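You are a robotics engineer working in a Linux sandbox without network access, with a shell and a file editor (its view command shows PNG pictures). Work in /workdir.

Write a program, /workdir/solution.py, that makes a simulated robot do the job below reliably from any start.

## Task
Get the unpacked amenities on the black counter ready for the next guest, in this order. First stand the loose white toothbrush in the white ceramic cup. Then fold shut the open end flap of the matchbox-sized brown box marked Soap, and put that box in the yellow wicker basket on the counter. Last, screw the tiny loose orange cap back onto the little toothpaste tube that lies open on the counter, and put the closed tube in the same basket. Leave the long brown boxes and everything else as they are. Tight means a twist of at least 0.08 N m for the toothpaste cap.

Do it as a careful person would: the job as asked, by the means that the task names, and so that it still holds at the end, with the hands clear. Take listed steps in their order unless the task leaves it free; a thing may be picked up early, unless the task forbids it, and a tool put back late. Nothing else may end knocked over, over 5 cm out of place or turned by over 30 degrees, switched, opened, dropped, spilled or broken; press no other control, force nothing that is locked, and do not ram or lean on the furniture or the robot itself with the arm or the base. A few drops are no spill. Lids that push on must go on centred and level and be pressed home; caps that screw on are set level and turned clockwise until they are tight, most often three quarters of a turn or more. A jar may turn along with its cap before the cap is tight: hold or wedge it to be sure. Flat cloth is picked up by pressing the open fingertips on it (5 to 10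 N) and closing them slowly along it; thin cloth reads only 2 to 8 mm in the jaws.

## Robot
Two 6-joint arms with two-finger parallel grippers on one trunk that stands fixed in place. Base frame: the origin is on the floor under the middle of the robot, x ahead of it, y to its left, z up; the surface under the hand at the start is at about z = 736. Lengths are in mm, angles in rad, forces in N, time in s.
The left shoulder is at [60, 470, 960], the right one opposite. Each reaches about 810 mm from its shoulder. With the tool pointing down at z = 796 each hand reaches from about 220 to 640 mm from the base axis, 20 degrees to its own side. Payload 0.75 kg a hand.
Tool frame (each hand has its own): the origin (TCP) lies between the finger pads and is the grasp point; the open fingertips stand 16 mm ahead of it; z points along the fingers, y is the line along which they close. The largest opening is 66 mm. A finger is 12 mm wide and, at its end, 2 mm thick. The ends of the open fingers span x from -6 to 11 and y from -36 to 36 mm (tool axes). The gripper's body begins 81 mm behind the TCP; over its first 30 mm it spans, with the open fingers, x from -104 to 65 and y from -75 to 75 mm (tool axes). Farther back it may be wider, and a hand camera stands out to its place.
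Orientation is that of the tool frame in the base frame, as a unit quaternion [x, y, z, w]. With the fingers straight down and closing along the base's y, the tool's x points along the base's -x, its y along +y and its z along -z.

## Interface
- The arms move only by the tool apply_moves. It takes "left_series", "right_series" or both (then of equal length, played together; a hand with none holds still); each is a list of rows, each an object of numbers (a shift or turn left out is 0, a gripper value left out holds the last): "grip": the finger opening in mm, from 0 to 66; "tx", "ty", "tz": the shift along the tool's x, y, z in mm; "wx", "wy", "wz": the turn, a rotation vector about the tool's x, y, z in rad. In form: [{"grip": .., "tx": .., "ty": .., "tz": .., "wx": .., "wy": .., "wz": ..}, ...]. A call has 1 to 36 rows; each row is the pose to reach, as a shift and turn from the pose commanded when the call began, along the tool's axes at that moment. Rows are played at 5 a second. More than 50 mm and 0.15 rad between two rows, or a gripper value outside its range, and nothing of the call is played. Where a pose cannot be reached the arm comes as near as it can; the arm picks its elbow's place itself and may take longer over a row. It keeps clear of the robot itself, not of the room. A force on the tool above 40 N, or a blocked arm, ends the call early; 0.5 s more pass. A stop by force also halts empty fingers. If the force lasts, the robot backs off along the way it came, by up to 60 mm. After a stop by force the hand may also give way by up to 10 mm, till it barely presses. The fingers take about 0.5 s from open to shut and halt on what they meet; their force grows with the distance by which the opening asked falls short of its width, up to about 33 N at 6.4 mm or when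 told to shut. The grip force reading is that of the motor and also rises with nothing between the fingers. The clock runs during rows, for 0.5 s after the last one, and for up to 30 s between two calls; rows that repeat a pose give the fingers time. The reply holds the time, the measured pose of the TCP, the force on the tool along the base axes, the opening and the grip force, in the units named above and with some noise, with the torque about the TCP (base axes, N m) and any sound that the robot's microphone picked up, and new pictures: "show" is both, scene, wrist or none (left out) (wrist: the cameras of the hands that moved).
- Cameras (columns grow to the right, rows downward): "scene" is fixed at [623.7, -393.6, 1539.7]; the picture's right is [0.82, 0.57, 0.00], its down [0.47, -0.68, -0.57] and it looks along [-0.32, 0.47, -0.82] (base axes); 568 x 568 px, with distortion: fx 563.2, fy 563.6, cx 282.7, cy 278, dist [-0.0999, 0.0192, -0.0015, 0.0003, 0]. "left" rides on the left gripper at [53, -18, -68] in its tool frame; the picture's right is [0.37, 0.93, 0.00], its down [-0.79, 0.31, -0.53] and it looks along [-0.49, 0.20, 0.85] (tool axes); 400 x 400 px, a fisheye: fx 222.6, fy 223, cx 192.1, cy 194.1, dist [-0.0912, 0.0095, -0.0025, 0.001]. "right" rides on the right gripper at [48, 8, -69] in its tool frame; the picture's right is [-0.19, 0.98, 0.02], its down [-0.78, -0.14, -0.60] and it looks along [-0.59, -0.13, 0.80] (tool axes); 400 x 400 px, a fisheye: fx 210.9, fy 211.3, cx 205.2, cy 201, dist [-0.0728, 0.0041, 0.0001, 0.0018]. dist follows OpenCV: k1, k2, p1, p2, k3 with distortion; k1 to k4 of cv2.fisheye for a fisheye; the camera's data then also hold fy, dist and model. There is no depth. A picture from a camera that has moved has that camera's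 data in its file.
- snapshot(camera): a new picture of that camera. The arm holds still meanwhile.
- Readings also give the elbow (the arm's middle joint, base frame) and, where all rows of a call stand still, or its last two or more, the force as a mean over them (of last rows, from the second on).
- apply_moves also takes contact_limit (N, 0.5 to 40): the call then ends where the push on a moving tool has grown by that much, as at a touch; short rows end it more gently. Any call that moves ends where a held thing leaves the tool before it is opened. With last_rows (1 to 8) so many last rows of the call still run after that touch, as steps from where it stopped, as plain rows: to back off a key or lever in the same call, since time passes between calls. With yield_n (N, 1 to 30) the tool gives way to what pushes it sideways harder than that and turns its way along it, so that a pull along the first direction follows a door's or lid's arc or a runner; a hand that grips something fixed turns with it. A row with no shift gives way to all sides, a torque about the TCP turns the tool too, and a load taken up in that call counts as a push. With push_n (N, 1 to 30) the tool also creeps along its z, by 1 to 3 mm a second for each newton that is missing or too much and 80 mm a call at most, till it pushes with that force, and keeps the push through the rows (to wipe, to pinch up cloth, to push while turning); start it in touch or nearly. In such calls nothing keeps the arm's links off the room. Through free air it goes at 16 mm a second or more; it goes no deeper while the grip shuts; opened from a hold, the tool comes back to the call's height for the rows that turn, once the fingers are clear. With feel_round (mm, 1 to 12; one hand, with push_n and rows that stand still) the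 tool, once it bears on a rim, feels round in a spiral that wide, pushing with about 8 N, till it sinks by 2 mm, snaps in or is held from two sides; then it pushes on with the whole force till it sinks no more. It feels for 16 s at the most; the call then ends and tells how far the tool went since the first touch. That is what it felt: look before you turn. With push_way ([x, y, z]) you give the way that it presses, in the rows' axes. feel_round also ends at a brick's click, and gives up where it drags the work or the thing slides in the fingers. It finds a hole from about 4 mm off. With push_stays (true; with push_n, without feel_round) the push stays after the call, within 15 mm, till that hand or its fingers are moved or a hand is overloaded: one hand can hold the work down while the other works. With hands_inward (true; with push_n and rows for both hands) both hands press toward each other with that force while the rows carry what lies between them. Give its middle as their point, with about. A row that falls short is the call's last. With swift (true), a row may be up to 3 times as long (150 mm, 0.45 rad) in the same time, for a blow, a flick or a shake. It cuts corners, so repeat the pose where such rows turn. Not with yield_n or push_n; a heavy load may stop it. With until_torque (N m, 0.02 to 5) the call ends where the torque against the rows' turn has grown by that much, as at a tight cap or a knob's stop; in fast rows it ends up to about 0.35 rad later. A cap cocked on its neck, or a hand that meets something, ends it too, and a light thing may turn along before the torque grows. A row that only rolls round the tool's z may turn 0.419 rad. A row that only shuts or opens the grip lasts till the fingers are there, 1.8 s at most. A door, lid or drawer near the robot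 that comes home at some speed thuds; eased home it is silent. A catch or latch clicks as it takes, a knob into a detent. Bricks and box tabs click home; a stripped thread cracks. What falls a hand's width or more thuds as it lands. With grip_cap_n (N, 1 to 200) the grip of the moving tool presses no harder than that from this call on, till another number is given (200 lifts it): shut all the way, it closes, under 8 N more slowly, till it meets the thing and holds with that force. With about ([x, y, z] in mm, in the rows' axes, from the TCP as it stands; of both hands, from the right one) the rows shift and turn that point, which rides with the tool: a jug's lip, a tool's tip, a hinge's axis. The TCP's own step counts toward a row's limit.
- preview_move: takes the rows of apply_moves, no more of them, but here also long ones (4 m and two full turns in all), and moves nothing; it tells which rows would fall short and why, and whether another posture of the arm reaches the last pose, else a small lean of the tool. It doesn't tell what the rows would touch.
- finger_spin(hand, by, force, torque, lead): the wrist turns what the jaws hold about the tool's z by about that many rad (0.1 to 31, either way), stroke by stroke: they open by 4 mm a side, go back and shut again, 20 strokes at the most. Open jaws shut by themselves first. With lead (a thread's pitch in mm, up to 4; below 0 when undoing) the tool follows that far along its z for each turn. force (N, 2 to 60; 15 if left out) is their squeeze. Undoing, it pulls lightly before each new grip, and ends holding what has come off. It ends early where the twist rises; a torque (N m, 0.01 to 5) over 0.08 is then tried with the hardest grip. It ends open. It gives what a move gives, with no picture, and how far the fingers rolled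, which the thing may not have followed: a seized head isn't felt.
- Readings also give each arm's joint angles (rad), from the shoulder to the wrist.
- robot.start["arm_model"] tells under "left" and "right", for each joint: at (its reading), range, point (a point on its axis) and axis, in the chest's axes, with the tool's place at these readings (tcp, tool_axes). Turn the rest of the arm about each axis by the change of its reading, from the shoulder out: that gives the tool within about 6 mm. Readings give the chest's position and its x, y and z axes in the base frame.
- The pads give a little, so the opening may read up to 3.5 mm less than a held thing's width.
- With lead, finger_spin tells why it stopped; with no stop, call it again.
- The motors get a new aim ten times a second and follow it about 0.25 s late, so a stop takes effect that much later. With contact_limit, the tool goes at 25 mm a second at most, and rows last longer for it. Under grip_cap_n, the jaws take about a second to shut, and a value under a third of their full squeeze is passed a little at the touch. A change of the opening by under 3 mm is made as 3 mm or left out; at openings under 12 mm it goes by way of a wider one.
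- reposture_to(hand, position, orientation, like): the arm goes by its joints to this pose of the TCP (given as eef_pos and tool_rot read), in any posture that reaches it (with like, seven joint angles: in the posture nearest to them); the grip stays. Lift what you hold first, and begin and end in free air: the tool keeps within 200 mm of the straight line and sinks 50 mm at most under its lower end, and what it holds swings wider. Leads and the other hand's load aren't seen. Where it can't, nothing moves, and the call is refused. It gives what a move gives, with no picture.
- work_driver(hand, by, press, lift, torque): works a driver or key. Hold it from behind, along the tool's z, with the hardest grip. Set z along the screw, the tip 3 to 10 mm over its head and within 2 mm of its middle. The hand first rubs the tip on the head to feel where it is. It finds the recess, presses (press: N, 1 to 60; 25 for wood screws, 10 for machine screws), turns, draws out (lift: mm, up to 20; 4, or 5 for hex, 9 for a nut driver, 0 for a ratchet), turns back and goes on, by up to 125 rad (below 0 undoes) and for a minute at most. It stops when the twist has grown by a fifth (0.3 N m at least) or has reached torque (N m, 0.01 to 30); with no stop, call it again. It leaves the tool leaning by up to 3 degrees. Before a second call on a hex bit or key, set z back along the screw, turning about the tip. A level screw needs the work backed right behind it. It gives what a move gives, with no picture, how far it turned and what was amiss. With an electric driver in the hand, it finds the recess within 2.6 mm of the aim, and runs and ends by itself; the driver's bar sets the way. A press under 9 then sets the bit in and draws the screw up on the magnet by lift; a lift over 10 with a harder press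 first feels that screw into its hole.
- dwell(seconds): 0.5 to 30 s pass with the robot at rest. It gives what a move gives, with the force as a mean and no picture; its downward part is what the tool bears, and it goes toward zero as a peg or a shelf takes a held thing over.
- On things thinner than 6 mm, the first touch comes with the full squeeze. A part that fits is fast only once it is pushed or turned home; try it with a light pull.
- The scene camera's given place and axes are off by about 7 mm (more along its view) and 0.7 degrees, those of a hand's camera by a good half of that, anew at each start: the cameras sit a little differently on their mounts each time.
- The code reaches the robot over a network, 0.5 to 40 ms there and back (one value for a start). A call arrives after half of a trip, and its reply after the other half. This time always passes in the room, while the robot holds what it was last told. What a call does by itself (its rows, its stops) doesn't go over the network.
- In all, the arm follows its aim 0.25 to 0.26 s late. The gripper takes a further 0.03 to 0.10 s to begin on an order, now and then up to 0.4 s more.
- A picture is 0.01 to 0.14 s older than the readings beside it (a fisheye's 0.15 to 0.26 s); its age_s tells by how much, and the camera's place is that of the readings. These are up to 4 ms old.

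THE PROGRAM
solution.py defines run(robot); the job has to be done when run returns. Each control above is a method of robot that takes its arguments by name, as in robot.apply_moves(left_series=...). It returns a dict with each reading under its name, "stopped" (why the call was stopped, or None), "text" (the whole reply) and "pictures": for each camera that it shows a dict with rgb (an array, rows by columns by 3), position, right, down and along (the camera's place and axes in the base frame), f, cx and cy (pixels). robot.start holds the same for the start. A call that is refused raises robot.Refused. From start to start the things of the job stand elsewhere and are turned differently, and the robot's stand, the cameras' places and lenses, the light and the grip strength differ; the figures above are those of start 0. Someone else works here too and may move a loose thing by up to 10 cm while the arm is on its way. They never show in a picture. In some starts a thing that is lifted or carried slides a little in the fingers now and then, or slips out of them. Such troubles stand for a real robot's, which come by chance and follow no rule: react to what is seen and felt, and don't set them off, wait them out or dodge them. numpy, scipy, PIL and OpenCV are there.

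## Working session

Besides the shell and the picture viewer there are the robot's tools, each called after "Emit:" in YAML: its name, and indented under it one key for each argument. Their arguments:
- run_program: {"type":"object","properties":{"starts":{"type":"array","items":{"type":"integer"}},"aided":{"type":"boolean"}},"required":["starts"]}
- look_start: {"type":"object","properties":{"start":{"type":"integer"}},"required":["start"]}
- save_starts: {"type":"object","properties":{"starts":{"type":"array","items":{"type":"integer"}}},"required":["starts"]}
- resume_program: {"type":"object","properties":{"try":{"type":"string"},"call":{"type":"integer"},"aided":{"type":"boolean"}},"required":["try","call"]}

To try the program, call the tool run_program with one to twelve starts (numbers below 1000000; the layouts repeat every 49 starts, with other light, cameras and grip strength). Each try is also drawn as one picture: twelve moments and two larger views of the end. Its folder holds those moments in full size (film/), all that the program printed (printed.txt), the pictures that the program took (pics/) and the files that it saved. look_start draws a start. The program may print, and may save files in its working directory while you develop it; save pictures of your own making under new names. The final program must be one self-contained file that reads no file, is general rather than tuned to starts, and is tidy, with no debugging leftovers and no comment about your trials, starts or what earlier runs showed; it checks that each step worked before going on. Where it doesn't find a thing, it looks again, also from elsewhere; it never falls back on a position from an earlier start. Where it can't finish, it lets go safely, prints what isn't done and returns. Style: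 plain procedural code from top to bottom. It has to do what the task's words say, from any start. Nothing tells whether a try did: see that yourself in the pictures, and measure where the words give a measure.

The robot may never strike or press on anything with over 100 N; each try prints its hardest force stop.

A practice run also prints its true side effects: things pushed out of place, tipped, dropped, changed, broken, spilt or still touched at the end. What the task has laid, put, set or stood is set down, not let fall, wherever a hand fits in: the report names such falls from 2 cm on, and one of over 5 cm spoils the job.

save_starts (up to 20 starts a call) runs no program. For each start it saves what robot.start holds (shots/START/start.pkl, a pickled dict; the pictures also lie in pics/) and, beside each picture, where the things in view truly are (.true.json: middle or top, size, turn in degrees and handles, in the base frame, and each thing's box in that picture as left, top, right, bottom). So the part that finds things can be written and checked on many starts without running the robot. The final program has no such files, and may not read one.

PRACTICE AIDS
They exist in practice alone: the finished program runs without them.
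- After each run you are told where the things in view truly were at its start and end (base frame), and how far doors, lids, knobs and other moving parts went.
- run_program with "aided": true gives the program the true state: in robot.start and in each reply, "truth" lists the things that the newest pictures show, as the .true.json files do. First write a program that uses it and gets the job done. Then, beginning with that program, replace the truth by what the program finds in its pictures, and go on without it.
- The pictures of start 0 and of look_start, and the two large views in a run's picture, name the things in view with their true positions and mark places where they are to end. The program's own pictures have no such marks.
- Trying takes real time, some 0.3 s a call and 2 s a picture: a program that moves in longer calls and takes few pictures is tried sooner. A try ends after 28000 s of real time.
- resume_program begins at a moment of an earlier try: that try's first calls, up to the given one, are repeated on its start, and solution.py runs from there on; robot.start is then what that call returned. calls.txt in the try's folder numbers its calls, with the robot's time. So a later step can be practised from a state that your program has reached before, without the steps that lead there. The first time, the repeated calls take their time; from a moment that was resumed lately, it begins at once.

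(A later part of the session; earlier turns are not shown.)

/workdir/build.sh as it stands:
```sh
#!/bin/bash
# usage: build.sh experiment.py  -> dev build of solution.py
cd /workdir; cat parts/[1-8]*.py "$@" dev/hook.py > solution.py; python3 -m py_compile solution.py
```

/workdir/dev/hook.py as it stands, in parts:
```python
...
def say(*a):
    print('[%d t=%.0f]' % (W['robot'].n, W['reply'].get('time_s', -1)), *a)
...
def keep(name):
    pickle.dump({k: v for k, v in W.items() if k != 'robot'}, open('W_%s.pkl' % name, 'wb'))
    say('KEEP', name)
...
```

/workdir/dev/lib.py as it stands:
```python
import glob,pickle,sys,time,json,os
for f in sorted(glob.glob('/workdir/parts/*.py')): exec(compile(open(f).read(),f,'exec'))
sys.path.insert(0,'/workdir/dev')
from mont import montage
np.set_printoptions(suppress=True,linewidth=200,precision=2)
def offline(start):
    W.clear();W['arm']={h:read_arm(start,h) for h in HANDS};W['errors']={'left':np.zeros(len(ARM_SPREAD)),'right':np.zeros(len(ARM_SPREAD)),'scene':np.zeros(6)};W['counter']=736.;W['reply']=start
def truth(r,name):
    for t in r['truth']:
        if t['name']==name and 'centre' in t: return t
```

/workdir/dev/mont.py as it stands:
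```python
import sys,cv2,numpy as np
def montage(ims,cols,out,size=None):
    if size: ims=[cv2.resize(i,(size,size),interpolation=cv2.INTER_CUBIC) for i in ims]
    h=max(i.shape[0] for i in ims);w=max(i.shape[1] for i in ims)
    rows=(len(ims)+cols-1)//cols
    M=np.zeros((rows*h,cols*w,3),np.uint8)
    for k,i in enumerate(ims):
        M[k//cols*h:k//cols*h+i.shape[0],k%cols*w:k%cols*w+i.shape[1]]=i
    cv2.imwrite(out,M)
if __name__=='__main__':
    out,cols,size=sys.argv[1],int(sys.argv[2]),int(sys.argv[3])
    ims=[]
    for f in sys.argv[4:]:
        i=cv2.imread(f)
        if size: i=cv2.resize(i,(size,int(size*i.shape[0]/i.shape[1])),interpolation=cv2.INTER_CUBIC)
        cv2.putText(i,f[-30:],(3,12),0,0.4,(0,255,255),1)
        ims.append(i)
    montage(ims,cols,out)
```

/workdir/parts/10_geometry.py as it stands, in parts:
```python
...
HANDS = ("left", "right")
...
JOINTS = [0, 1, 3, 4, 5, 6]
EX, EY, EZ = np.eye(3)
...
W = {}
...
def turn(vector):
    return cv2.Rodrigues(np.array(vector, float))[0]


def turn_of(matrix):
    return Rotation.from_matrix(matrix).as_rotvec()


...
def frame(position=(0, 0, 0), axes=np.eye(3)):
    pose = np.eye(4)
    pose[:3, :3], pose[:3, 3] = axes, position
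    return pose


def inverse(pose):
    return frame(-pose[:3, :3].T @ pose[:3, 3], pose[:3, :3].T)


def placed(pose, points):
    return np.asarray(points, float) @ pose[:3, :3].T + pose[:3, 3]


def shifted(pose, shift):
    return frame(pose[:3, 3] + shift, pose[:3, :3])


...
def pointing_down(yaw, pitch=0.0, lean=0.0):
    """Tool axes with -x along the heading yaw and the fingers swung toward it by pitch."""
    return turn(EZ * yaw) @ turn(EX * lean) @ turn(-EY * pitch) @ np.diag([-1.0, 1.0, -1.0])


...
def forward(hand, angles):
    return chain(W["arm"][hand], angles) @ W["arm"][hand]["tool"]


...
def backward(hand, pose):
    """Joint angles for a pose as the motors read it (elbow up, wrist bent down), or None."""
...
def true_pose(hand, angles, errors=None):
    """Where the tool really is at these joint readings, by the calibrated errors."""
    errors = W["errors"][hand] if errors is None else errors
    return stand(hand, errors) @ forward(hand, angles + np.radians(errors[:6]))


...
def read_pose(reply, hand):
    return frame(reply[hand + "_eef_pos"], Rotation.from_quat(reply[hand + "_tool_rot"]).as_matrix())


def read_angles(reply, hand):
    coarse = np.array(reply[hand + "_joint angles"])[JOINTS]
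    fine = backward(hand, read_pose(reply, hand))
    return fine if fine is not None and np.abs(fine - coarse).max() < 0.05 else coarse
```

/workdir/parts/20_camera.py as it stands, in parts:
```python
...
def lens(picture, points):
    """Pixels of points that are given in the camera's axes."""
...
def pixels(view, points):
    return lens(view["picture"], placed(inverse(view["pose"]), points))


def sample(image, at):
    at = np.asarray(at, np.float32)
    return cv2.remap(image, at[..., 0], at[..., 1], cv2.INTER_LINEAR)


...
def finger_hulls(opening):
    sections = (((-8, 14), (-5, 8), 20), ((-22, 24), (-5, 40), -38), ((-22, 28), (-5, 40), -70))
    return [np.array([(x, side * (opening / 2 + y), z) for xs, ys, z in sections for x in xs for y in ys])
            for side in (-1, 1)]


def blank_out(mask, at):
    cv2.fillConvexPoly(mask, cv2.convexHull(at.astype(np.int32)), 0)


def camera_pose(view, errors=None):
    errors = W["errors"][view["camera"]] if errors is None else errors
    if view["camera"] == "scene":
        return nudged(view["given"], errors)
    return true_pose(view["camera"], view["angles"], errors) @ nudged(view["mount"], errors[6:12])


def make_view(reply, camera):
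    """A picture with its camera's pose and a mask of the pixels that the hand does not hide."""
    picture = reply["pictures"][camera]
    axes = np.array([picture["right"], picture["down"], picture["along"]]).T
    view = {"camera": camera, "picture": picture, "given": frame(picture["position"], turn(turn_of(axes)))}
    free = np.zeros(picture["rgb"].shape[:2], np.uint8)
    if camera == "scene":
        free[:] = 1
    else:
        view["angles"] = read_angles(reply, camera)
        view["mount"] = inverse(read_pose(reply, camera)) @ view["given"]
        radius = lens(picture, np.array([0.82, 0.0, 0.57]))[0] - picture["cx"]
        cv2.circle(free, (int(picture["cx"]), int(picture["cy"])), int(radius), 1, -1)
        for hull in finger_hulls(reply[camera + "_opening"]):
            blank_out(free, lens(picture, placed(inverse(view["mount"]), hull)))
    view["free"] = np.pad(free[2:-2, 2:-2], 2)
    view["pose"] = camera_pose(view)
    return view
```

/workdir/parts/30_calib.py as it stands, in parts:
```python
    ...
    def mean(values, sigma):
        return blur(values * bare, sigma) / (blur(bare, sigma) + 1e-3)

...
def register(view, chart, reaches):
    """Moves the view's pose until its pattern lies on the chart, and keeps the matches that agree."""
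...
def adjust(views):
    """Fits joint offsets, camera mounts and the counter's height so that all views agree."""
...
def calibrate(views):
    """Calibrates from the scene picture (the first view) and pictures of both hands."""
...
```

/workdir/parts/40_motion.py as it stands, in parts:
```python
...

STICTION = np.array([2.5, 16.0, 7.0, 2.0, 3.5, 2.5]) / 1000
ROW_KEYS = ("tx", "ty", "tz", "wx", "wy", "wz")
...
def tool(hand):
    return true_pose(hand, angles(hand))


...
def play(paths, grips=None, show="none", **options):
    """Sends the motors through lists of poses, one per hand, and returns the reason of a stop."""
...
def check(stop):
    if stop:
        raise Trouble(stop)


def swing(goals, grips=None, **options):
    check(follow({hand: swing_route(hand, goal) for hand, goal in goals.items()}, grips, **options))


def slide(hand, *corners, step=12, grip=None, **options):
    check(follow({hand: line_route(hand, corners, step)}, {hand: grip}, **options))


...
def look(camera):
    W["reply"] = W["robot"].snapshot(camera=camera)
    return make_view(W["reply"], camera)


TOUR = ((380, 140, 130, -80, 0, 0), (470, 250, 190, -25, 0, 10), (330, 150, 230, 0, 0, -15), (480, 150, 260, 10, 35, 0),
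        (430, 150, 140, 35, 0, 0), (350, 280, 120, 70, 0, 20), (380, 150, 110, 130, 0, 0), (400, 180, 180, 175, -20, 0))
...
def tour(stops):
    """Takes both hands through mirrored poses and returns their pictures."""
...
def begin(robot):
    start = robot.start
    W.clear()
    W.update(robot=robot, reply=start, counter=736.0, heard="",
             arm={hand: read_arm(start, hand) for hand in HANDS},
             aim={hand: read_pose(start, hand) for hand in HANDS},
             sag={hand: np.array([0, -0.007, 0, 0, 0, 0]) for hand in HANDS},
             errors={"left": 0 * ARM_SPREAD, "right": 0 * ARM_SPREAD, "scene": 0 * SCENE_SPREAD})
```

Emit:
run_program:
  starts: [0,5]
  aided: true

```text
start 0: the program ran to its end; ended at 96 s after 44 calls; force stops 0; side effects: none; picture: runs/005_start0/film.png
truly, at the start (base frame, mm): toothbrush middle [408.0, -126.0, 743.0], turned -18.0 degrees; toothbrush cup top [565.0, -154.0, 742.0], turned -86.0 degrees; right end flap middle [313.0, 146.0, 757.0], turned to 121.2 degrees (shut 0.0, open 165.0); soap box middle [317.0, 180.0, 744.0], turned -97.0 degrees; counter basket middle [539.0, 101.0, 771.0], turned 82.0 degrees; toothpaste tube middle [339.0, -27.0, 743.0], turned 4.0 degrees; toothpaste cap middle [310.0, -42.0, 742.0], turned -67.0 degrees; shampoo bottle cap middle [585.0, 262.0, 804.0], turned -46.0 degrees; toothbrush cup middle [565.0, -154.0, 786.0], turned -86.0 degrees; body wash bottle cap middle [595.0, 323.0, 804.0], turned -58.0 degrees; small shampoo bottle middle [585.0, 262.0, 772.0], turned -46.0 degrees; lotion bottle cap middle [576.0, 392.0, 804.0], turned -55.0 degrees
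truly, at the end (base frame, mm): toothbrush middle [408.0, -126.0, 743.0], turned -18.0 degrees; toothbrush cup top [565.0, -154.0, 742.0], turned -86.0 degrees; right end flap middle [313.0, 146.0, 757.0], turned to 121.2 degrees (shut 0.0, open 165.0); soap box middle [317.0, 180.0, 744.0], turned -97.0 degrees; counter basket middle [539.0, 101.0, 771.0], turned 82.0 degrees; toothpaste tube middle [339.0, -27.0, 743.0], turned 4.0 degrees; soap bar middle [317.0, 180.0, 743.0], turned -97.0 degrees; toothpaste cap middle [310.0, -42.0, 742.0], turned -67.0 degrees; toothbrush cup middle [565.0, -154.0, 786.0], turned -86.0 degrees; shampoo bottle cap middle [585.0, 262.0, 804.0], turned -46.0 degrees; small shampoo bottle middle [585.0, 262.0, 772.0], turned -46.0 degrees; body wash bottle cap middle [595.0, 323.0, 804.0], turned -58.0 degrees; small body wash bottle middle [595.0, 323.0, 772.0], turned -58.0 degrees; lotion bottle cap middle [576.0, 392.0, 804.0], turned -55.0 degrees; comb box middle [651.0, -182.0, 742.0], turned 92.0 degrees; small lotion bottle middle [576.0, 392.0, 772.0], turned -55.0 degrees
truly, parts that move: right end flap turns from 0 (shut) to 165 (open) degrees: 121.2 at the start, 121.2 to 121.2 on the way, 121.2 at the end; left end flap turns from 0 (shut) to 165 (open) degrees: -0 at the start, -0 to -0 on the way, -0 at the end; spray bottle trigger turns from 0 (shut) to 20 (open) degrees: -0 at the start, -0 to -0 on the way, -0 at the end

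start 5: the program ran to its end; ended at 96 s after 47 calls; force stops 0; side effects: none; picture: runs/005_start5/film.png
truly, at the start (base frame, mm): toothbrush middle [479.0, -102.0, 741.0], turned -177.0 degrees; toothbrush cup top [621.0, -127.0, 740.0], turned -97.0 degrees; right end flap middle [361.0, 164.0, 757.0], turned to 146.8 degrees (shut 0.0, open 165.0); soap box middle [355.0, 194.0, 742.0], turned -80.0 degrees; counter basket middle [553.0, 89.0, 769.0], turned 19.0 degrees; toothpaste tube middle [393.0, 2.0, 741.0], turned 4.0 degrees; toothpaste cap middle [353.0, -25.0, 740.0], turned -75.0 degrees; toothbrush cup middle [621.0, -127.0, 784.0], turned -97.0 degrees; shampoo bottle cap middle [631.0, 284.0, 802.0], turned -96.0 degrees; small shampoo bottle middle [631.0, 284.0, 770.0], turned -96.0 degrees; small steel bin middle [593.0, -353.0, 826.0], turned -126.0 degrees; body wash bottle cap middle [641.0, 364.0, 802.0], turned -114.0 degrees; lotion bottle cap middle [607.0, 431.0, 802.0], turned -58.0 degrees; small body wash bottle middle [641.0, 364.0, 770.0], turned -114.0 degrees; small lotion bottle middle [607.0, 431.0, 770.0], turned -58.0 degrees; top drawer middle [459.0, -240.0, 594.0], slid to 0.0 (shut 0.0, open 380.0)
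truly, at the end (base frame, mm): toothbrush middle [479.0, -102.0, 741.0], turned -177.0 degrees; toothbrush cup top [621.0, -127.0, 740.0], turned -97.0 degrees; right end flap middle [361.0, 164.0, 757.0], turned to 146.8 degrees (shut 0.0, open 165.0); soap box middle [355.0, 194.0, 742.0], turned -80.0 degrees; counter basket middle [525.0, 37.0, 769.0], turned 19.0 degrees; toothpaste tube middle [393.0, 2.0, 741.0], turned 4.0 degrees; soap bar middle [355.0, 194.0, 742.0], turned -80.0 degrees; toothpaste cap middle [353.0, -25.0, 740.0], turned -75.0 degrees; top drawer middle [459.0, -240.0, 594.0], slid to 0.0 (shut 0.0, open 380.0); toothbrush cup middle [621.0, -127.0, 784.0], turned -97.0 degrees; shampoo bottle cap middle [631.0, 284.0, 802.0], turned -96.0 degrees; small steel bin middle [593.0, -353.0, 826.0], turned -126.0 degrees; small shampoo bottle middle [631.0, 284.0, 770.0], turned -96.0 degrees; body wash bottle cap middle [641.0, 364.0, 802.0], turned -114.0 degrees; small body wash bottle middle [641.0, 364.0, 770.0], turned -114.0 degrees; lotion bottle cap middle [607.0, 431.0, 802.0], turned -58.0 degrees
truly, parts that move: right end flap turns from 0 (shut) to 165 (open) degrees: 146.8 at the start, 146.8 to 146.8 on the way, 146.8 at the end; top drawer slides from 0 (shut) to 380 (open) mm: 0 at the start, 0 to 0 on the way, 0 at the end; right end flap turns from 0 (shut) to 165 (open) degrees: 146.8 at the start, 146.8 to 146.8 on the way, 146.8 at the end; right end flap turns from 0 (shut) to 165 (open) degrees: -0 at the start, -0 to -0 on the way, -0 at the end; left end flap turns from 0 (shut) to 165 (open) degrees: -0 at the start, -0 to -0 on the way, -0 at the end
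```

```bash
cd /workdir; for s in 0 5; do grep -av '^$' runs/005_start$s/printed.txt | cut -c1-900 | head -$((s==0?30:11)); done; python3 - <<'E'
exec(open('/workdir/dev/lib.py').read())
L=pickle.load(open('runs/005_start5/log.pkl','rb'))
for i,(n,k,r) in enumerate(L[:16]):print(i,r['time_s'],r['left_eef_pos'],r['right_eef_pos'],(truth(r,'counter basket') or {}).get('centre'),list(r['pictures']))
E
```

```text
[8 t=26] cal 0.38542699447465556 19 737.1804994807763 10.017459039 {'left': array([ 2.47,  0.3 , -0.55, -4.46, -3.02,  1.2 ,  2.  ,  0.4 , -2.04,  0.37, -0.28, -0.03, -0.84, -1.61, -0.03,  0.11,  0.2 , -0.  ]), 'right': array([-1.28,  0.21, -0.1 ,  0.31,  2.26, -1.8 ,  3.4 ,  1.77, -8.14, -0.05, -0.48, -0.04,  0.88,  1.61,  0.34, -0.02, -0.14, -0.  ]), 'scene': array([-1.12, -0.08, -8.68, -0.08, -0.22, -1.6 ])}
[8 t=26] KEEP cal
[12 t=46] left [0.08 0.44 0.18] 0 [0.08 0.44 0.18] down [-0.69  0.27  1.6 ] [ 0.05 -5.    2.42  2.36 -3.82 -1.72]
[16 t=51] right [0.36 0.32 0.68] 2 [ 0.56 -0.3   0.04] down [-0.79  0.78  0.64] [-0.04 -7.67  7.16 -2.34 -4.24 -3.31]
[19 t=57] left [-0.7  -0.97 -2.28] 1 [-0.01 -0.47 -0.07] down [ 0.36 -0.85  2.32] [-1.54 -7.06  5.67 -1.87 -2.84 -2.65]
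[27 t=70] right [-0.97 -1.41 -1.13] 5 [ 0.94 -0.35  0.62] down [1.27 1.73 3.26] [ 1.12 -3.46  3.79 -9.57 -2.63  4.27]
[30 t=74] left [-0.78  0.43 -2.18] 1 [ 0.6   0.04 -0.48] down [0.74 0.77 2.83] [-2.51 -3.96  0.91 -2.2   0.26 -5.84]
[33 t=81] right [-1.11 -1.34 -1.51] 1 [-0.09  0.56  0.22] down [1.19 1.35 1.25] [-1.27 -3.01  1.51 -5.9   2.32  3.19]
[36 t=87] left [ 1.19  0.96 -2.51] 1 [-0.16  0.65 -0.29] down [ 1.03 -1.22  2.8 ] [ 0.8  -9.88 10.72  0.35 -9.48  4.81]
[43 t=96] right [-0.83 -2.2  -2.46] 5 [-0.27  0.39 -1.12] down [-0.02  1.32  1.49] [ 0.15 -4.93  1.84 -5.81  0.68  0.6 ]
taken
[44 t=96] KEEP end
[8 t=26] cal 0.3666226792427828 19 734.6447586508377 9.641760726000001 {'left': array([-0.43,  0.19, -0.11,  1.68, -1.06,  0.82, -2.85,  3.34, -4.23,  0.04, -0.18, -0.04, -0.15,  0.28, -0.69, -0.3 , -0.09,  0.  ]), 'right': array([-0.06,  0.37, -0.17, -0.23, -0.47,  0.09,  5.37,  2.76, -4.18, -0.36,  0.07, -0.01,  0.3 , -0.2 ,  0.52, -0.1 , -0.19, -0.  ]), 'scene': array([-4.26, -2.21,  5.03,  0.15,  0.45, -0.22])}
[8 t=26] KEEP cal
[17 t=50] left [ 1.23 -1.79 -3.34] 5 [0.01 0.21 0.67] down [ 0.27 -0.24  1.87] [-2.06 -4.84 -1.73  9.76  2.95 -4.61]
[19 t=53] right [-0.21  0.23  0.13] 0 [-0.21  0.23  0.13] down [-0.12  0.21  1.99] [-2.22  0.25  1.65 -1.09 -5.71 -2.18]
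[23 t=60] left [-1.95 -0.3  -0.09] 2 [ 0.64 -0.26 -0.4 ] down [ 0.57 -0.21  0.85] [-1.36 -6.16  3.39  2.87 -1.8  -0.1 ]
[28 t=69] right [-1.04 -1.13 -2.72] 2 [-0.35  0.31 -0.11] down [-1.06  0.89  1.54] [-1.71 -1.1  -0.49 -6.55 -5.92  3.64]
[33 t=76] left [ 0.23  0.49 -2.39] 3 [ 0.45 -0.   -0.35] down [-0.02  0.23  4.87] [ 1.14 -4.23 -1.37 -1.26  2.49  2.48]
[37 t=82] right [ 1.37 -0.36 -0.35] 2 [ 0.27 -0.15 -0.06] down [0.06 0.53 0.7 ] [-3.57 -1.24  1.07  0.66 -2.55 -5.56]
[44 t=93] left [-0.89  0.41 -2.  ] 5 [-1.67  0.2  -0.97] down [ 2.17 -0.82  2.59] [-0.01 -8.27  6.5   0.91 -6.48  3.  ]
[46 t=96] right [-0.47 -0.49 -0.24] 0 [-0.47 -0.49 -0.24] down [ 0.22 -0.01 -1.18] [-1.15 -3.53 -0.97 -4.13 -0.3   1.48]
taken
0 0.0 [354.2, 222.9, 1036.7] [334.2, -115.5, 989.2] [553.0, 89.0, 769.0] ['scene', 'right', 'left']
1 4.4 [380.4, 142.2, 864.5] [380.9, -137.8, 866.8] [553.0, 89.0, 769.0] ['right', 'left']
2 7.7 [469.6, 248.4, 925.4] [466.7, -251.5, 924.4] [553.0, 89.0, 769.0] ['right', 'left']
3 10.5 [329.4, 150.9, 966.6] [328.5, -148.2, 969.1] [553.0, 89.0, 769.0] ['right', 'left']
4 13.4 [481.6, 150.0, 997.4] [482.6, -154.1, 993.6] [553.0, 89.0, 769.0] ['right', 'left']
5 16.4 [429.5, 149.8, 877.4] [430.9, -148.3, 876.1] [553.0, 89.0, 769.0] ['right', 'left']
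6 19.3 [351.9, 280.3, 855.6] [352.5, -278.8, 858.0] [525.0, 37.0, 769.0] ['right', 'left']
7 23.1 [379.0, 150.9, 845.1] [378.5, -151.1, 845.3] [525.0, 37.0, 769.0] ['right', 'left']
8 26.2 [401.2, 178.8, 916.9] [400.7, -179.8, 915.0] [525.0, 37.0, 769.0] ['right', 'left']
9 40.4 [331.3, 202.6, 886.7] [330.6, -200.8, 885.8] [525.0, 37.0, 769.0] []
10 41.5 [327.4, 204.6, 884.9] [326.6, -201.9, 885.0] [525.0, 37.0, 769.0] []
11 43.0 [368.2, 151.5, 881.0] [326.6, -202.0, 885.0] [525.0, 37.0, 769.0] []
12 44.0 [368.0, 153.4, 883.5] [326.6, -202.0, 885.0] [525.0, 37.0, 769.0] []
13 44.9 [366.3, 154.2, 884.4] [326.6, -202.0, 885.0] [525.0, 37.0, 769.0] []
14 45.8 [367.2, 154.5, 885.3] [326.6, -202.0, 885.0] [525.0, 37.0, 769.0] []
15 46.7 [367.3, 153.9, 885.0] [326.6, -202.0, 885.0] [525.0, 37.0, 769.0] []
```

```bash
cd /workdir && cat >> dev/lib.py <<'E'
def aims(L):
    A={h:read_pose(L[0][2],h) for h in HANDS};out=[]
    for n,k,r in L:
        for h in HANDS:
            if h+'_series' in k and n=='apply_moves':
                w=k[h+'_series'][-1];v=[w.get(a,0) for a in ROW_KEYS];A[h]=read_pose(r,h) if r['stopped'] else A[h]@frame(v[:3],turn(v[3:]))
        out.append(dict(A))
    return out
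def load(run,name='end'):
    W.clear();W.update(pickle.load(open(f'/workdir/runs/{run}/W_{name}.pkl','rb')))
    return pickle.load(open(f'/workdir/runs/{run}/log.pkl','rb'))
E
python3 - <<'E'
exec(open('/workdir/dev/lib.py').read())
np.set_printoptions(precision=1)
L=load('005_start5');A=aims(L);print(L[-1][2].keys())
h='left'
for i in list(range(11,18))+list(range(38,45)):
    q=read_angles(L[i][2],h);q0=read_angles(L[i-1][2],h);c=backward(h,A[i][h]);c0=backward(h,A[i-1][h])
    print(i,'dcmd',(c-c0)*1000,'dq',(q-q0)*1000,'cmd-q',(c-q)*1000, (np.array(L[i][2][h+'_joint angles'])-L[i-1][2][h+'_joint angles'])[JOINTS]*1000)
E
```

```text
dict_keys(['stopped', 'text', 'taken', 'truth', 'pictures'])
11 dcmd [  23.   219.4 -305.1   -2.3  105.   101.3] dq [  19.9  200.  -299.4   -3.   103.2  105.1] cmd-q [-0.6 -1.6 -0.4  3.7  4.3 -2. ] [  21.  200. -300.   -5.  105.  109.]
12 dcmd [ -6.9 -44.5  22.3   2.8   1.9  -8.8] dq [-2.6 -8.1  4.1 -0.   3.9 -0.9] cmd-q [ -5.  -38.1  17.8   6.5   2.2  -9.8] [-4. -8.  5.  0.  1. -4.]
13 dcmd [ 3.6 -4.5  4.2  2.8 -9.1 -2.9] dq [-1.  -7.8  9.4  6.  -3.7 -9.7] cmd-q [ -0.4 -34.7  12.6   3.3  -3.1  -3. ] [-1. -7.  9.  5. -3. -7.]
14 dcmd [  1.6  35.4 -19.2  -7.2   8.7  11.8] dq [ 0.  -0.3 -2.7 -4.7  2.7 10.8] cmd-q [ 1.3  0.9 -3.8  0.8  2.9 -2.1] [ 0.  0. -2. -3.  3.  9.]
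15 dcmd [ 1.6  3.7 -2.4  5.5 -5.8 -9. ] dq [-0.9  1.1 -0.7  4.  -1.8 -7. ] cmd-q [ 3.8  3.5 -5.5  2.3 -1.1 -4.1] [ 0.  0. -2.  3. -1. -5.]
16 dcmd [ 2.5  2.6 -1.7 -6.5  4.2  8. ] dq [ 4.   0.3 -0.4 -6.9  0.4  4.1] cmd-q [ 2.4  5.8 -6.7  2.6  2.7 -0.2] [ 3.  0.  0. -7.  0.  3.]
17 dcmd [ -6.6  47.8  49.2   8.2 -87.3  -5.2] dq [  0.4  42.4  37.2  -0.9 -84.    1.7] cmd-q [-4.6 11.2  5.3 11.8 -0.6 -7.1] [  0.  43.  35.   0. -82.   0.]
38 dcmd [   14.7  -189.3   167.5    -3.8     2.8 -1392.3] dq [   18.1  -152.5   167.4    -9.9     2.7 -1381.9] cmd-q [  0.2 -25.    5.7   2.8  -1.   -5.4] [   17.  -154.   169.    -8.     0. -1382.]
39 dcmd [-8.4 -4.8 -6.4 10.  -3.  -5.3] dq [-3.4 -0.9 -0.2  9.   0.1 -9.2] cmd-q [ -4.8 -28.9  -0.4   3.8  -4.   -1.5] [-1. -2.  0.  7.  0. -7.]
40 dcmd [ 2.4 -3.9  0.9 -7.  -3.   8.9] dq [-0.9 -1.6  1.  -0.7 -1.3  2.2] cmd-q [ -1.6 -31.2  -0.4  -2.4  -5.8   5.2] [-2.  0.  0.  0.  0.  0.]
41 dcmd [ 1.5 -2.3 -4.4 -2.2 -1.8  1.7] dq [-0.1 -7.7  0.5 -5.3 -5.8  8.5] cmd-q [  0.1 -25.8  -5.4   0.6  -1.7  -1.5] [ 0. -7.  0. -6. -7.  8.]
42 dcmd [  0.2  37.4  -2.4   7.   11.1 -11.8] dq [ 3.1  2.2 -0.4 -1.3  0.8 -0.8] cmd-q [ -2.8   9.4  -7.3   9.    8.5 -12.5] [ 3.  4. -2.  0.  4. -1.]
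43 dcmd [-4.1  3.2  2.   4.4  3.2 -6. ] dq [ -0.3   6.3  -1.9   6.   10.5 -12. ] cmd-q [-6.7  6.3 -3.4  7.3  1.3 -6.5] [ -1.   5.   0.   7.   8. -14.]
44 dcmd [ -2.   45.5  46.4  -5.8 -98.9  11.1] dq [ -6.2  44.1  29.5   2.6 -87.7  -0.9] cmd-q [ -2.5   7.7  13.5  -1.1 -10.    5.5] [ -6.  42.  32.   2. -91.   1.]
```

```bash
cd /workdir && cat > /tmp/t.py <<'E'
exec(open('/workdir/dev/lib.py').read())
L=pickle.load(open(f'runs/004_start1/log.pkl','rb'));st=L[0][1];offline(st)
R=[r for t,r,c in L if t=='cal']
V=[make_view(st,'scene')]+[make_view(r,list(r['pictures'])[0]) for r in R]
calibrate(V)
def fuse(r,h):
    q=np.array(r[h+'_joint angles'])[JOINTS];p=forward(h,q)[:3,3]
    J=np.array([(forward(h,q+e*1e-4)[:3,3]-p)/1e-4 for e in np.eye(6)]).T
    return q+np.linalg.pinv(J)@(r[h+'_eef_pos']-p)
D=[]
for r in R:
    h=list(r['pictures'])[0];T=forward(h,np.array(r[h+'_joint angles'])[JOINTS]);P=read_pose(r,h);D.append(np.r_[(P-T)[:3,3],1000*turn_of(P[:3,:3]@T[:3,:3].T)])
print('pose-fk',np.mean(D,0),np.std(D,0))
for name,f in (('pose',read_angles),('joints',lambda r,h:np.array(r[h+'_joint angles'])[JOINTS]),('fuse',fuse)):
  for const in (0,1):
    for v,r in zip(V[1:],R):
        v['angles']=f(r,v['camera']);v['mount']=inverse(forward(v['camera'],v['angles']))@v['given']
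    if const:
        for h in HANDS:
            M=[v['mount'] for v in V if v['camera']==h];m=np.mean(M,0);m[:3,:3]=turn(turn_of(m[:3,:3]))
            for v in V:
                if v['camera']==h:v['mount']=m
    s=adjust(V);E=[]
    for v in V[1:]:
        p=v['pose']=camera_pose(v);T=true_pose(v['camera'],v['angles'])
        if register(v,W['chart'],(4,)):
            D=v['pose']@inverse(p);E.append(np.r_[(D@T-T)[:3,3],np.degrees(turn_of(D[:3,:3]))])
    print(name,const,s,np.std(E,0))
E
python3 /tmp/t.py
```

```text
pose-fk [-0.03  0.07 -0.11  0.04 -0.    0.28] [0.27 0.28 0.36 1.14 1.26 1.1 ]
pose 0 0.507784078293532 [0.41 0.32 0.29 0.07 0.08 0.04]
pose 1 0.5519098182230718 [0.38 0.3  0.24 0.08 0.08 0.06]
joints 0 0.5115954466566786 [0.4  0.31 0.29 0.06 0.07 0.04]
joints 1 0.6755938527260879 [0.48 0.45 0.43 0.09 0.1  0.06]
fuse 0 0.5110865151491253 [0.4  0.32 0.29 0.06 0.07 0.04]
fuse 1 0.5369519562156784 [0.38 0.34 0.26 0.08 0.09 0.05]
```

```bash
cd /workdir && python3 - <<'E'
import re
s=open('parts/10_geometry.py').read()
i=s.index('def read_angles')
s=s[:i]+'''def read_angles(reply, hand):
    """The joint readings, refined by the finer reading of the tool's position."""
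    q = np.array(reply[hand + "_joint angles"])[JOINTS]
    position = forward(hand, q)[:3, 3]
    slopes = np.array([(forward(hand, q + step)[:3, 3] - position) * 1e4 for step in np.eye(6) * 1e-4]).T
    return q + np.linalg.pinv(slopes) @ (reply[hand + "_eef_pos"] - position)


'''
open('parts/10_geometry.py','w').write(s)
s=open('parts/40_motion.py').read()
s=s.replace('16.0, 7.0','18.0, 8.0').replace('[0, -0.007,','[0, -0.008,').replace('(470, 250, 190, -25, 0, 10)','(440, 210, 220, -25, 0, 10)').replace('(330, 150, 230, 0, 0, -15)','(330, 150, 190, 0, 0, -15)')
s=s.replace('''    W["reply"] = W["robot"].snapshot(camera=camera)
    return make_view(W["reply"], camera)
''','''    hand = "right" if camera == "scene" else camera
    check(play({hand: [W["aim"][hand]]}, show="scene" if camera == "scene" else "wrist"))
    return make_view(W["reply"], camera)
''')
open('parts/40_motion.py','w').write(s)
E
cat > exp/e2.py <<'E'
def run(robot):
    begin(robot)
    views = [make_view(robot.start, c) for c in ('scene', 'left', 'right')] + tour(TOUR)
    say('cal', calibrate(views), len(W['views']), W['counter'])
    keep('cal')
    z = W['counter']; r = np.radians
    W['extra'] = X = {}
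    swing({'left': frame((330, 200, z + 200), pointing_down(-1)), 'right': frame((380, -120, z + 150), pointing_down(0))})
    b = np.array(truth('soap box', robot.start)['centre'])
    swing({'left': frame((b[0] - 35, b[1] - 25, z + 100), pointing_down(r(-10), r(40)))})
    slide('left', frame((b[0] - 35, b[1] - 25, z + 30), pointing_down(r(-10), r(40))))
    X['side'] = look('left')
    slide('left', shifted(tool('left'), EZ * 80))
    swing({'left': frame((b[0], b[1] - 35, z + 100), pointing_down(r(90), r(-20)))})
    slide('left', frame((b[0], b[1] - 60, z + 50), pointing_down(r(90), r(0))))
    X['front'] = look('left')
    slide('left', shifted(tool('left'), EZ * 100))
    swing({'left': frame((380, 50, z + 170), pointing_down(r(-70), r(60)))})
    for k, (yaw, g) in enumerate(((0, 66), (0, 0), (90, 12))):
        swing({'left': frame((400, 20, z + 160), pointing_down(r(-90), r(60))), 'right': frame((400, -50, z + 160), pointing_down(r(yaw)))}, {'right': g})
        X['f%d' % k] = look('left')
    swing({'left': frame((380, 300, z + 200), pointing_down(r(-70), r(20)))})
    swing({'right': frame((530, 0, z + 130), pointing_down(r(45), r(40)))}, {'right': 12})
    X['own'] = look('right')
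E
./build.sh exp/e2.py
```

```text
(no output)
```

Emit:
run_program:
  starts: [2]
  aided: true

```text
start 2: the program ran to its end; ended at 93 s after 31 calls; force stops 0; side effects: none; picture: runs/006_start2/film.png
truly, at the start (base frame, mm): toothbrush middle [438.0, -175.0, 735.0], turned 14.0 degrees; toothbrush cup top [645.0, -149.0, 735.0], turned -101.0 degrees; right end flap middle [395.0, 125.0, 750.0], turned to 122.0 degrees (shut 0.0, open 165.0); soap box middle [401.0, 158.0, 737.0], turned -100.0 degrees; counter basket middle [596.0, 70.0, 764.0], turned 95.0 degrees; toothpaste tube middle [428.0, -33.0, 736.0], turned 5.0 degrees; toothpaste cap middle [390.0, -53.0, 735.0], turned -104.0 degrees; shampoo bottle cap middle [655.0, 253.0, 797.0], turned -92.0 degrees
truly, at the end (base frame, mm): toothbrush middle [438.0, -175.0, 735.0], turned 14.0 degrees; toothbrush cup top [645.0, -149.0, 735.0], turned -101.0 degrees; right end flap middle [395.0, 125.0, 750.0], turned to 122.0 degrees (shut 0.0, open 165.0); soap box middle [401.0, 158.0, 737.0], turned -100.0 degrees; counter basket middle [596.0, 70.0, 764.0], turned 95.0 degrees; toothpaste tube middle [428.0, -33.0, 736.0], turned 5.0 degrees; toothpaste cap middle [390.0, -53.0, 735.0], turned -104.0 degrees; toothbrush cup middle [645.0, -149.0, 779.0], turned -101.0 degrees; soap bar middle [401.0, 158.0, 736.0], turned -100.0 degrees; left end flap middle [737.0, -83.0, 734.0], turned to -0.0 degrees (shut 0.0, open 165.0); shampoo bottle cap middle [655.0, 253.0, 797.0], turned -92.0 degrees; small shampoo bottle middle [655.0, 253.0, 765.0], turned -92.0 degrees; comb box middle [741.0, -179.0, 735.0], turned 93.0 degrees; lotion bottle cap middle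 [637.0, 397.0, 797.0], turned -71.0 degrees; right end flap middle [803.0, -83.0, 738.0], turned to -0.0 degrees (shut 0.0, open 165.0); body wash bottle cap middle [659.0, 332.0, 797.0], turned -84.0 degrees
truly, parts that move: right end flap turns from 0 (shut) to 165 (open) degrees: 122 at the start, 122 to 122 on the way, 122 at the end; left end flap turns from 0 (shut) to 165 (open) degrees: -0 at the start, -0 to -0 on the way, -0 at the end; left end flap turns from 0 (shut) to 165 (open) degrees: -0 at the start, -0 to -0 on the way, -0 at the end; left end flap turns from 0 (shut) to 165 (open) degrees: -0 at the start, -0 to -0 on the way, -0 at the end; right end flap turns from 0 (shut) to 165 (open) degrees: 122 at the start, 122 to 122 on the way, 122 at the end; right end flap turns from 0 (shut) to 165 (open) degrees: -0 at the start, -0 to -0 on the way, -0 at the end
```

```bash
cd /workdir && grep -av '^$' runs/006_start2/printed.txt | cut -c1-300; cat >> dev/lib.py <<'E'
def crop(v,c,half,scale,gamma=1,pts=(),lines=()):
    """zoomed crop round 3D point c; pts/lines are 3D"""
    u=pixels(v,np.array(c,float)) if len(c)==3 else np.array(c,float);n=int(2*half*scale)
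    M=np.array([[scale,0,n/2-scale*u[0]],[0,scale,n/2-scale*u[1]]])
    im=cv2.warpAffine(v['picture']['rgb'][...,::-1].copy(),M,(n,n),flags=cv2.INTER_CUBIC)
    im=(255*(im/255.)**gamma).astype(np.uint8)
    f=lambda P:np.round((pixels(v,np.array(P,float))-u)*scale+n/2).astype(np.int32)
    for p in (f(pts) if len(pts) else ()):cv2.circle(im,tuple(map(int,p)),1,(0,0,255),-1)
    for l in lines:cv2.polylines(im,[f(l)],False,(0,255,0),1)
    return im
E
python3 - <<'E'
exec(open('/workdir/dev/lib.py').read())
L=load('006_start2');X=W['extra'];z=W['counter']
ims=[crop(X['side'],(397,135,z+10),60,4,.6),crop(X['front'],(397,135,z+10),60,4,.6)]
R=[r for n,k,r in L if 'left' in r['pictures']][-3:]
for k,r in enumerate(R):
    T=true_pose('right',read_angles(r,'right'));o=r['right_opening']/2
    ims.append(crop(X['f%d'%k],T[:3,3],60,4,.5,placed(T,[(x,s*o,zz) for s in(-1,1) for x in(-5,0,5) for zz in(16,0)])))
v=X['own'];T=true_pose('right',v['angles']);o=L[-1][2]['right_opening']/2
ims.append(crop(v,T[:3,3],40,6,.6,placed(T,[(x,s*o,zz) for s in(-1,1) for x in(-5,0,5) for zz in(16,0)])))
montage(ims,3,'/tmp/m.png')
E
```

```text
[8 t=26] cal 0.42228080189086387 19 729.6139833454579
[8 t=26] KEEP cal
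[31 t=93] KEEP end
```

View /tmp/m.png

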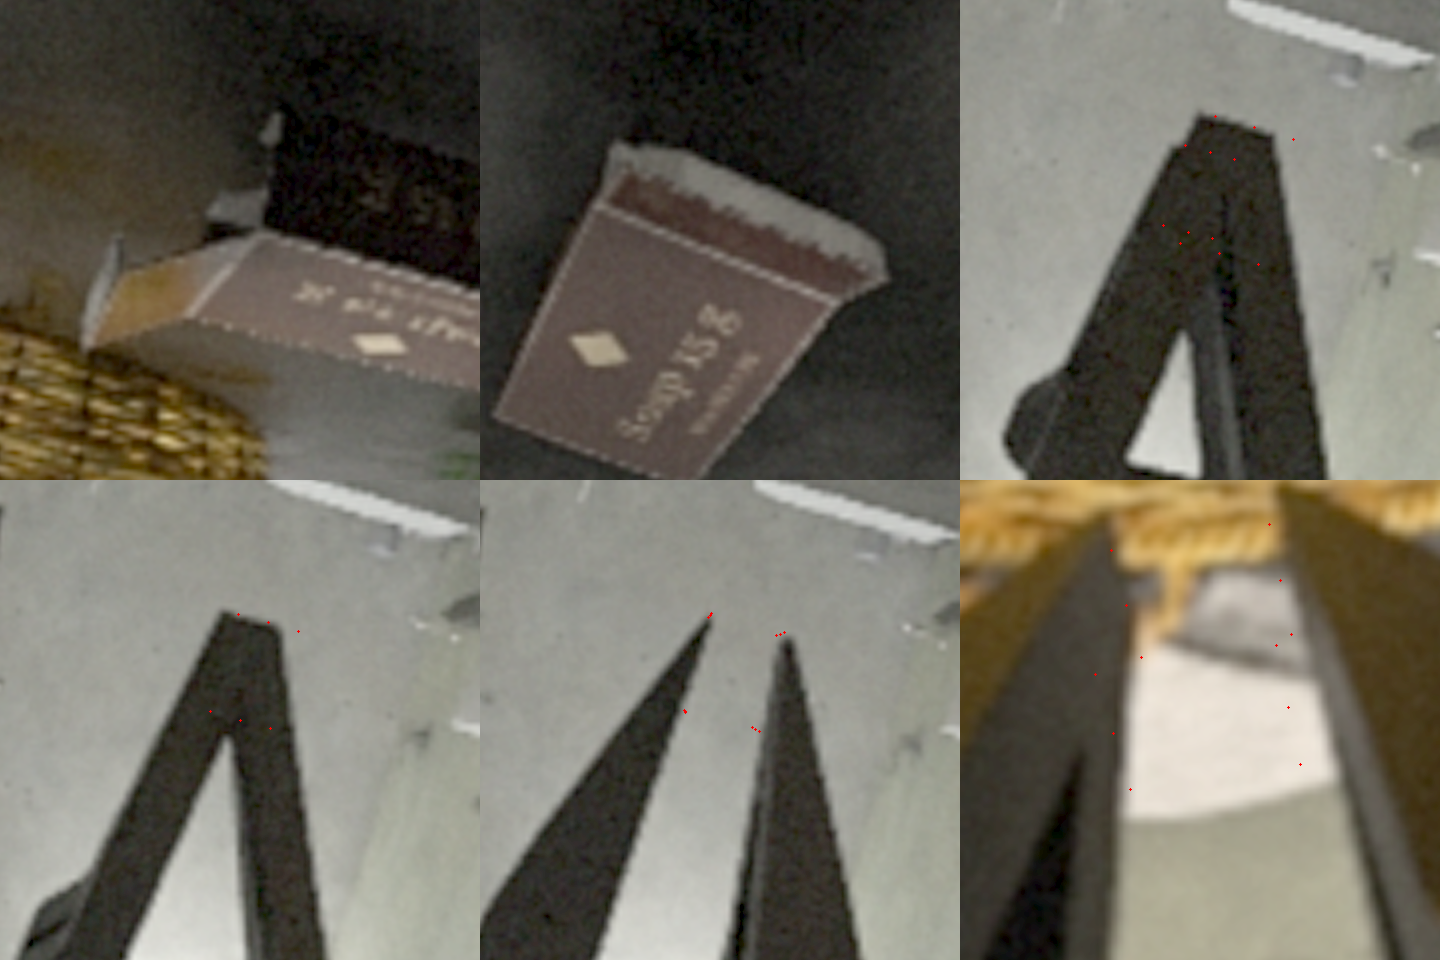

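```bash
cd /workdir
python3 - <<'E'
s=open('parts/20_camera.py').read()
s=s.replace('''def blank_out(mask, at):
    cv2.fillConvexPoly(mask, cv2.convexHull(at.astype(np.int32)), 0)
''','''def block(xs, ys, zs):
    return np.array(list(itertools.product(xs, ys, zs)), float)


def arm_hulls(reply, hand):
    """Convex pieces that cover an arm and its hand."""
    pose = true_pose(hand, read_angles(reply, hand))
    hulls = finger_hulls(reply[hand + "_opening"])
    hulls += [block((-35, 35), (-78, 78), (-75, -125)), block((-110, 72), (-35, 35), (-55, -140))]
    joints = [W["arm"][hand]["points"][1], reply[hand + "_elbow"], placed(pose, -200 * EZ), placed(pose, -120 * EZ)]
    cube = block(*[(-42, 42)] * 3)
    return [placed(pose, hull) for hull in hulls] + [np.vstack([cube + a, cube + b]) for a, b in zip(joints, joints[1:])]


def blank_out(view, mask, hull):
    ahead = placed(inverse(view["pose"]), hull)
    ahead = ahead[ahead[:, 2] > 0]
    if len(ahead) > 2:
        cv2.fillConvexPoly(mask, cv2.convexHull(lens(view["picture"], ahead).astype(np.int32)), 0)
''')
i=s.index('    free = np.zeros(picture')
s=s[:i]+'''    free = np.ones(picture["rgb"].shape[:2], np.uint8)
    if camera in HANDS:
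        view["angles"] = read_angles(reply, camera)
        view["mount"] = inverse(forward(camera, view["angles"])) @ view["given"]
        radius = lens(picture, np.array([0.82, 0.0, 0.57]))[0] - picture["cx"]
        free = cv2.circle(0 * free, (int(picture["cx"]), int(picture["cy"])), int(radius), 1, -1)
    view["pose"] = camera_pose(view)
    for hand in HANDS:
        for hull in arm_hulls(reply, hand)[:2 if hand == camera else None]:
            blank_out(view, free, hull)
    view["free"] = np.pad(free[2:-2, 2:-2], 2)
    return view


'''
s=s.replace('that the hand does not hide','that the robot does not hide')
open('parts/20_camera.py','w').write(s)
E
cat > parts/50_vision.py <<'E'
# ----------------------------------------------------------- finding things

def level_grid(low, high, cell, height):
    xs, ys = (np.arange(a, b, cell) for a, b in zip(low[:2], high[:2]))
    return np.stack(np.meshgrid(xs, ys, [W["counter"] + height], indexing="ij"), -1)[:, :, 0]


def balanced(view):
    """The picture without its colour cast, and the counter's brightness in it."""
    if "balanced" not in view:
        image = view["picture"]["rgb"].astype(np.float32)
        at = pixels(view, level_grid((270, -320), (500, 320), 5, 0))
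        counter = sample(image, at)[sample(view["free"], at) > 0]
        counter = counter if len(counter) > 50 else image[view["free"] > 0]
        cast = np.median((counter + 2) / (counter.mean(1, keepdims=True) + 2), 0)
        view["balanced"] = image / cast, float(np.median(counter.mean(1)))
    return view["balanced"]


def top_view(views, grid):
    """Joins views on a level grid. Glare differs between them, so the middle brightness is free of it."""
    layers = []
    for view in views:
        image, level = balanced(view)
        at = pixels(view, grid)
        layers.append(np.where(sample(view["free"], at)[..., None] > 0, sample(image, at) / level, np.inf))
    layers = np.array(layers)
    light = layers.sum(3)
    middle = np.maximum(np.isfinite(light).sum(0) - 1, 0) // 2
    chosen = np.take_along_axis(np.argsort(light, 0), middle[None], 0)
    return np.nan_to_num(np.take_along_axis(layers, chosen[..., None], 0)[0], posinf=1.0).astype(np.float32)


E
cat >> dev/lib.py <<'E'
def allviews(L,n=None):
    return [dict(make_view(r,c),i=i) for i,(_,_,r) in enumerate(L[:n]) for c in r['pictures'] if 'time_s' in r]
def show(t): return (255*np.clip(t[...,::-1]/6,0,1)**.7).astype(np.uint8)
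E
python3 - <<'E'
exec(open('/workdir/dev/lib.py').read())
ims=[]
for run in ('005_start0','005_start5','006_start2'):
    L=load(run,'cal');V=allviews(L,9)
    print([round(balanced(v)[1]) for v in V])
    ims.append(np.vstack([show(top_view(U,level_grid((240,-330),(720,300),1.2,7))) for U in (V,[v for v in V if v['i'] in(2,4) or v['camera']=='scene'])]))
montage(ims,3,'/tmp/m.png')
E
```

```text
[33, 35, 27, 53, 26, 43, 41, 40, 29, 33, 44, 47, 28, 55, 62, 35, 30, 37, 48]
[23, 33, 32, 38, 25, 30, 41, 31, 29, 30, 109, 38, 38, 40, 65, 29, 40, 35, 50]
[28, 29, 23, 36, 18, 35, 20, 29, 20, 91, 15, 40, 20, 38, 33, 31, 23, 39, 39]
```

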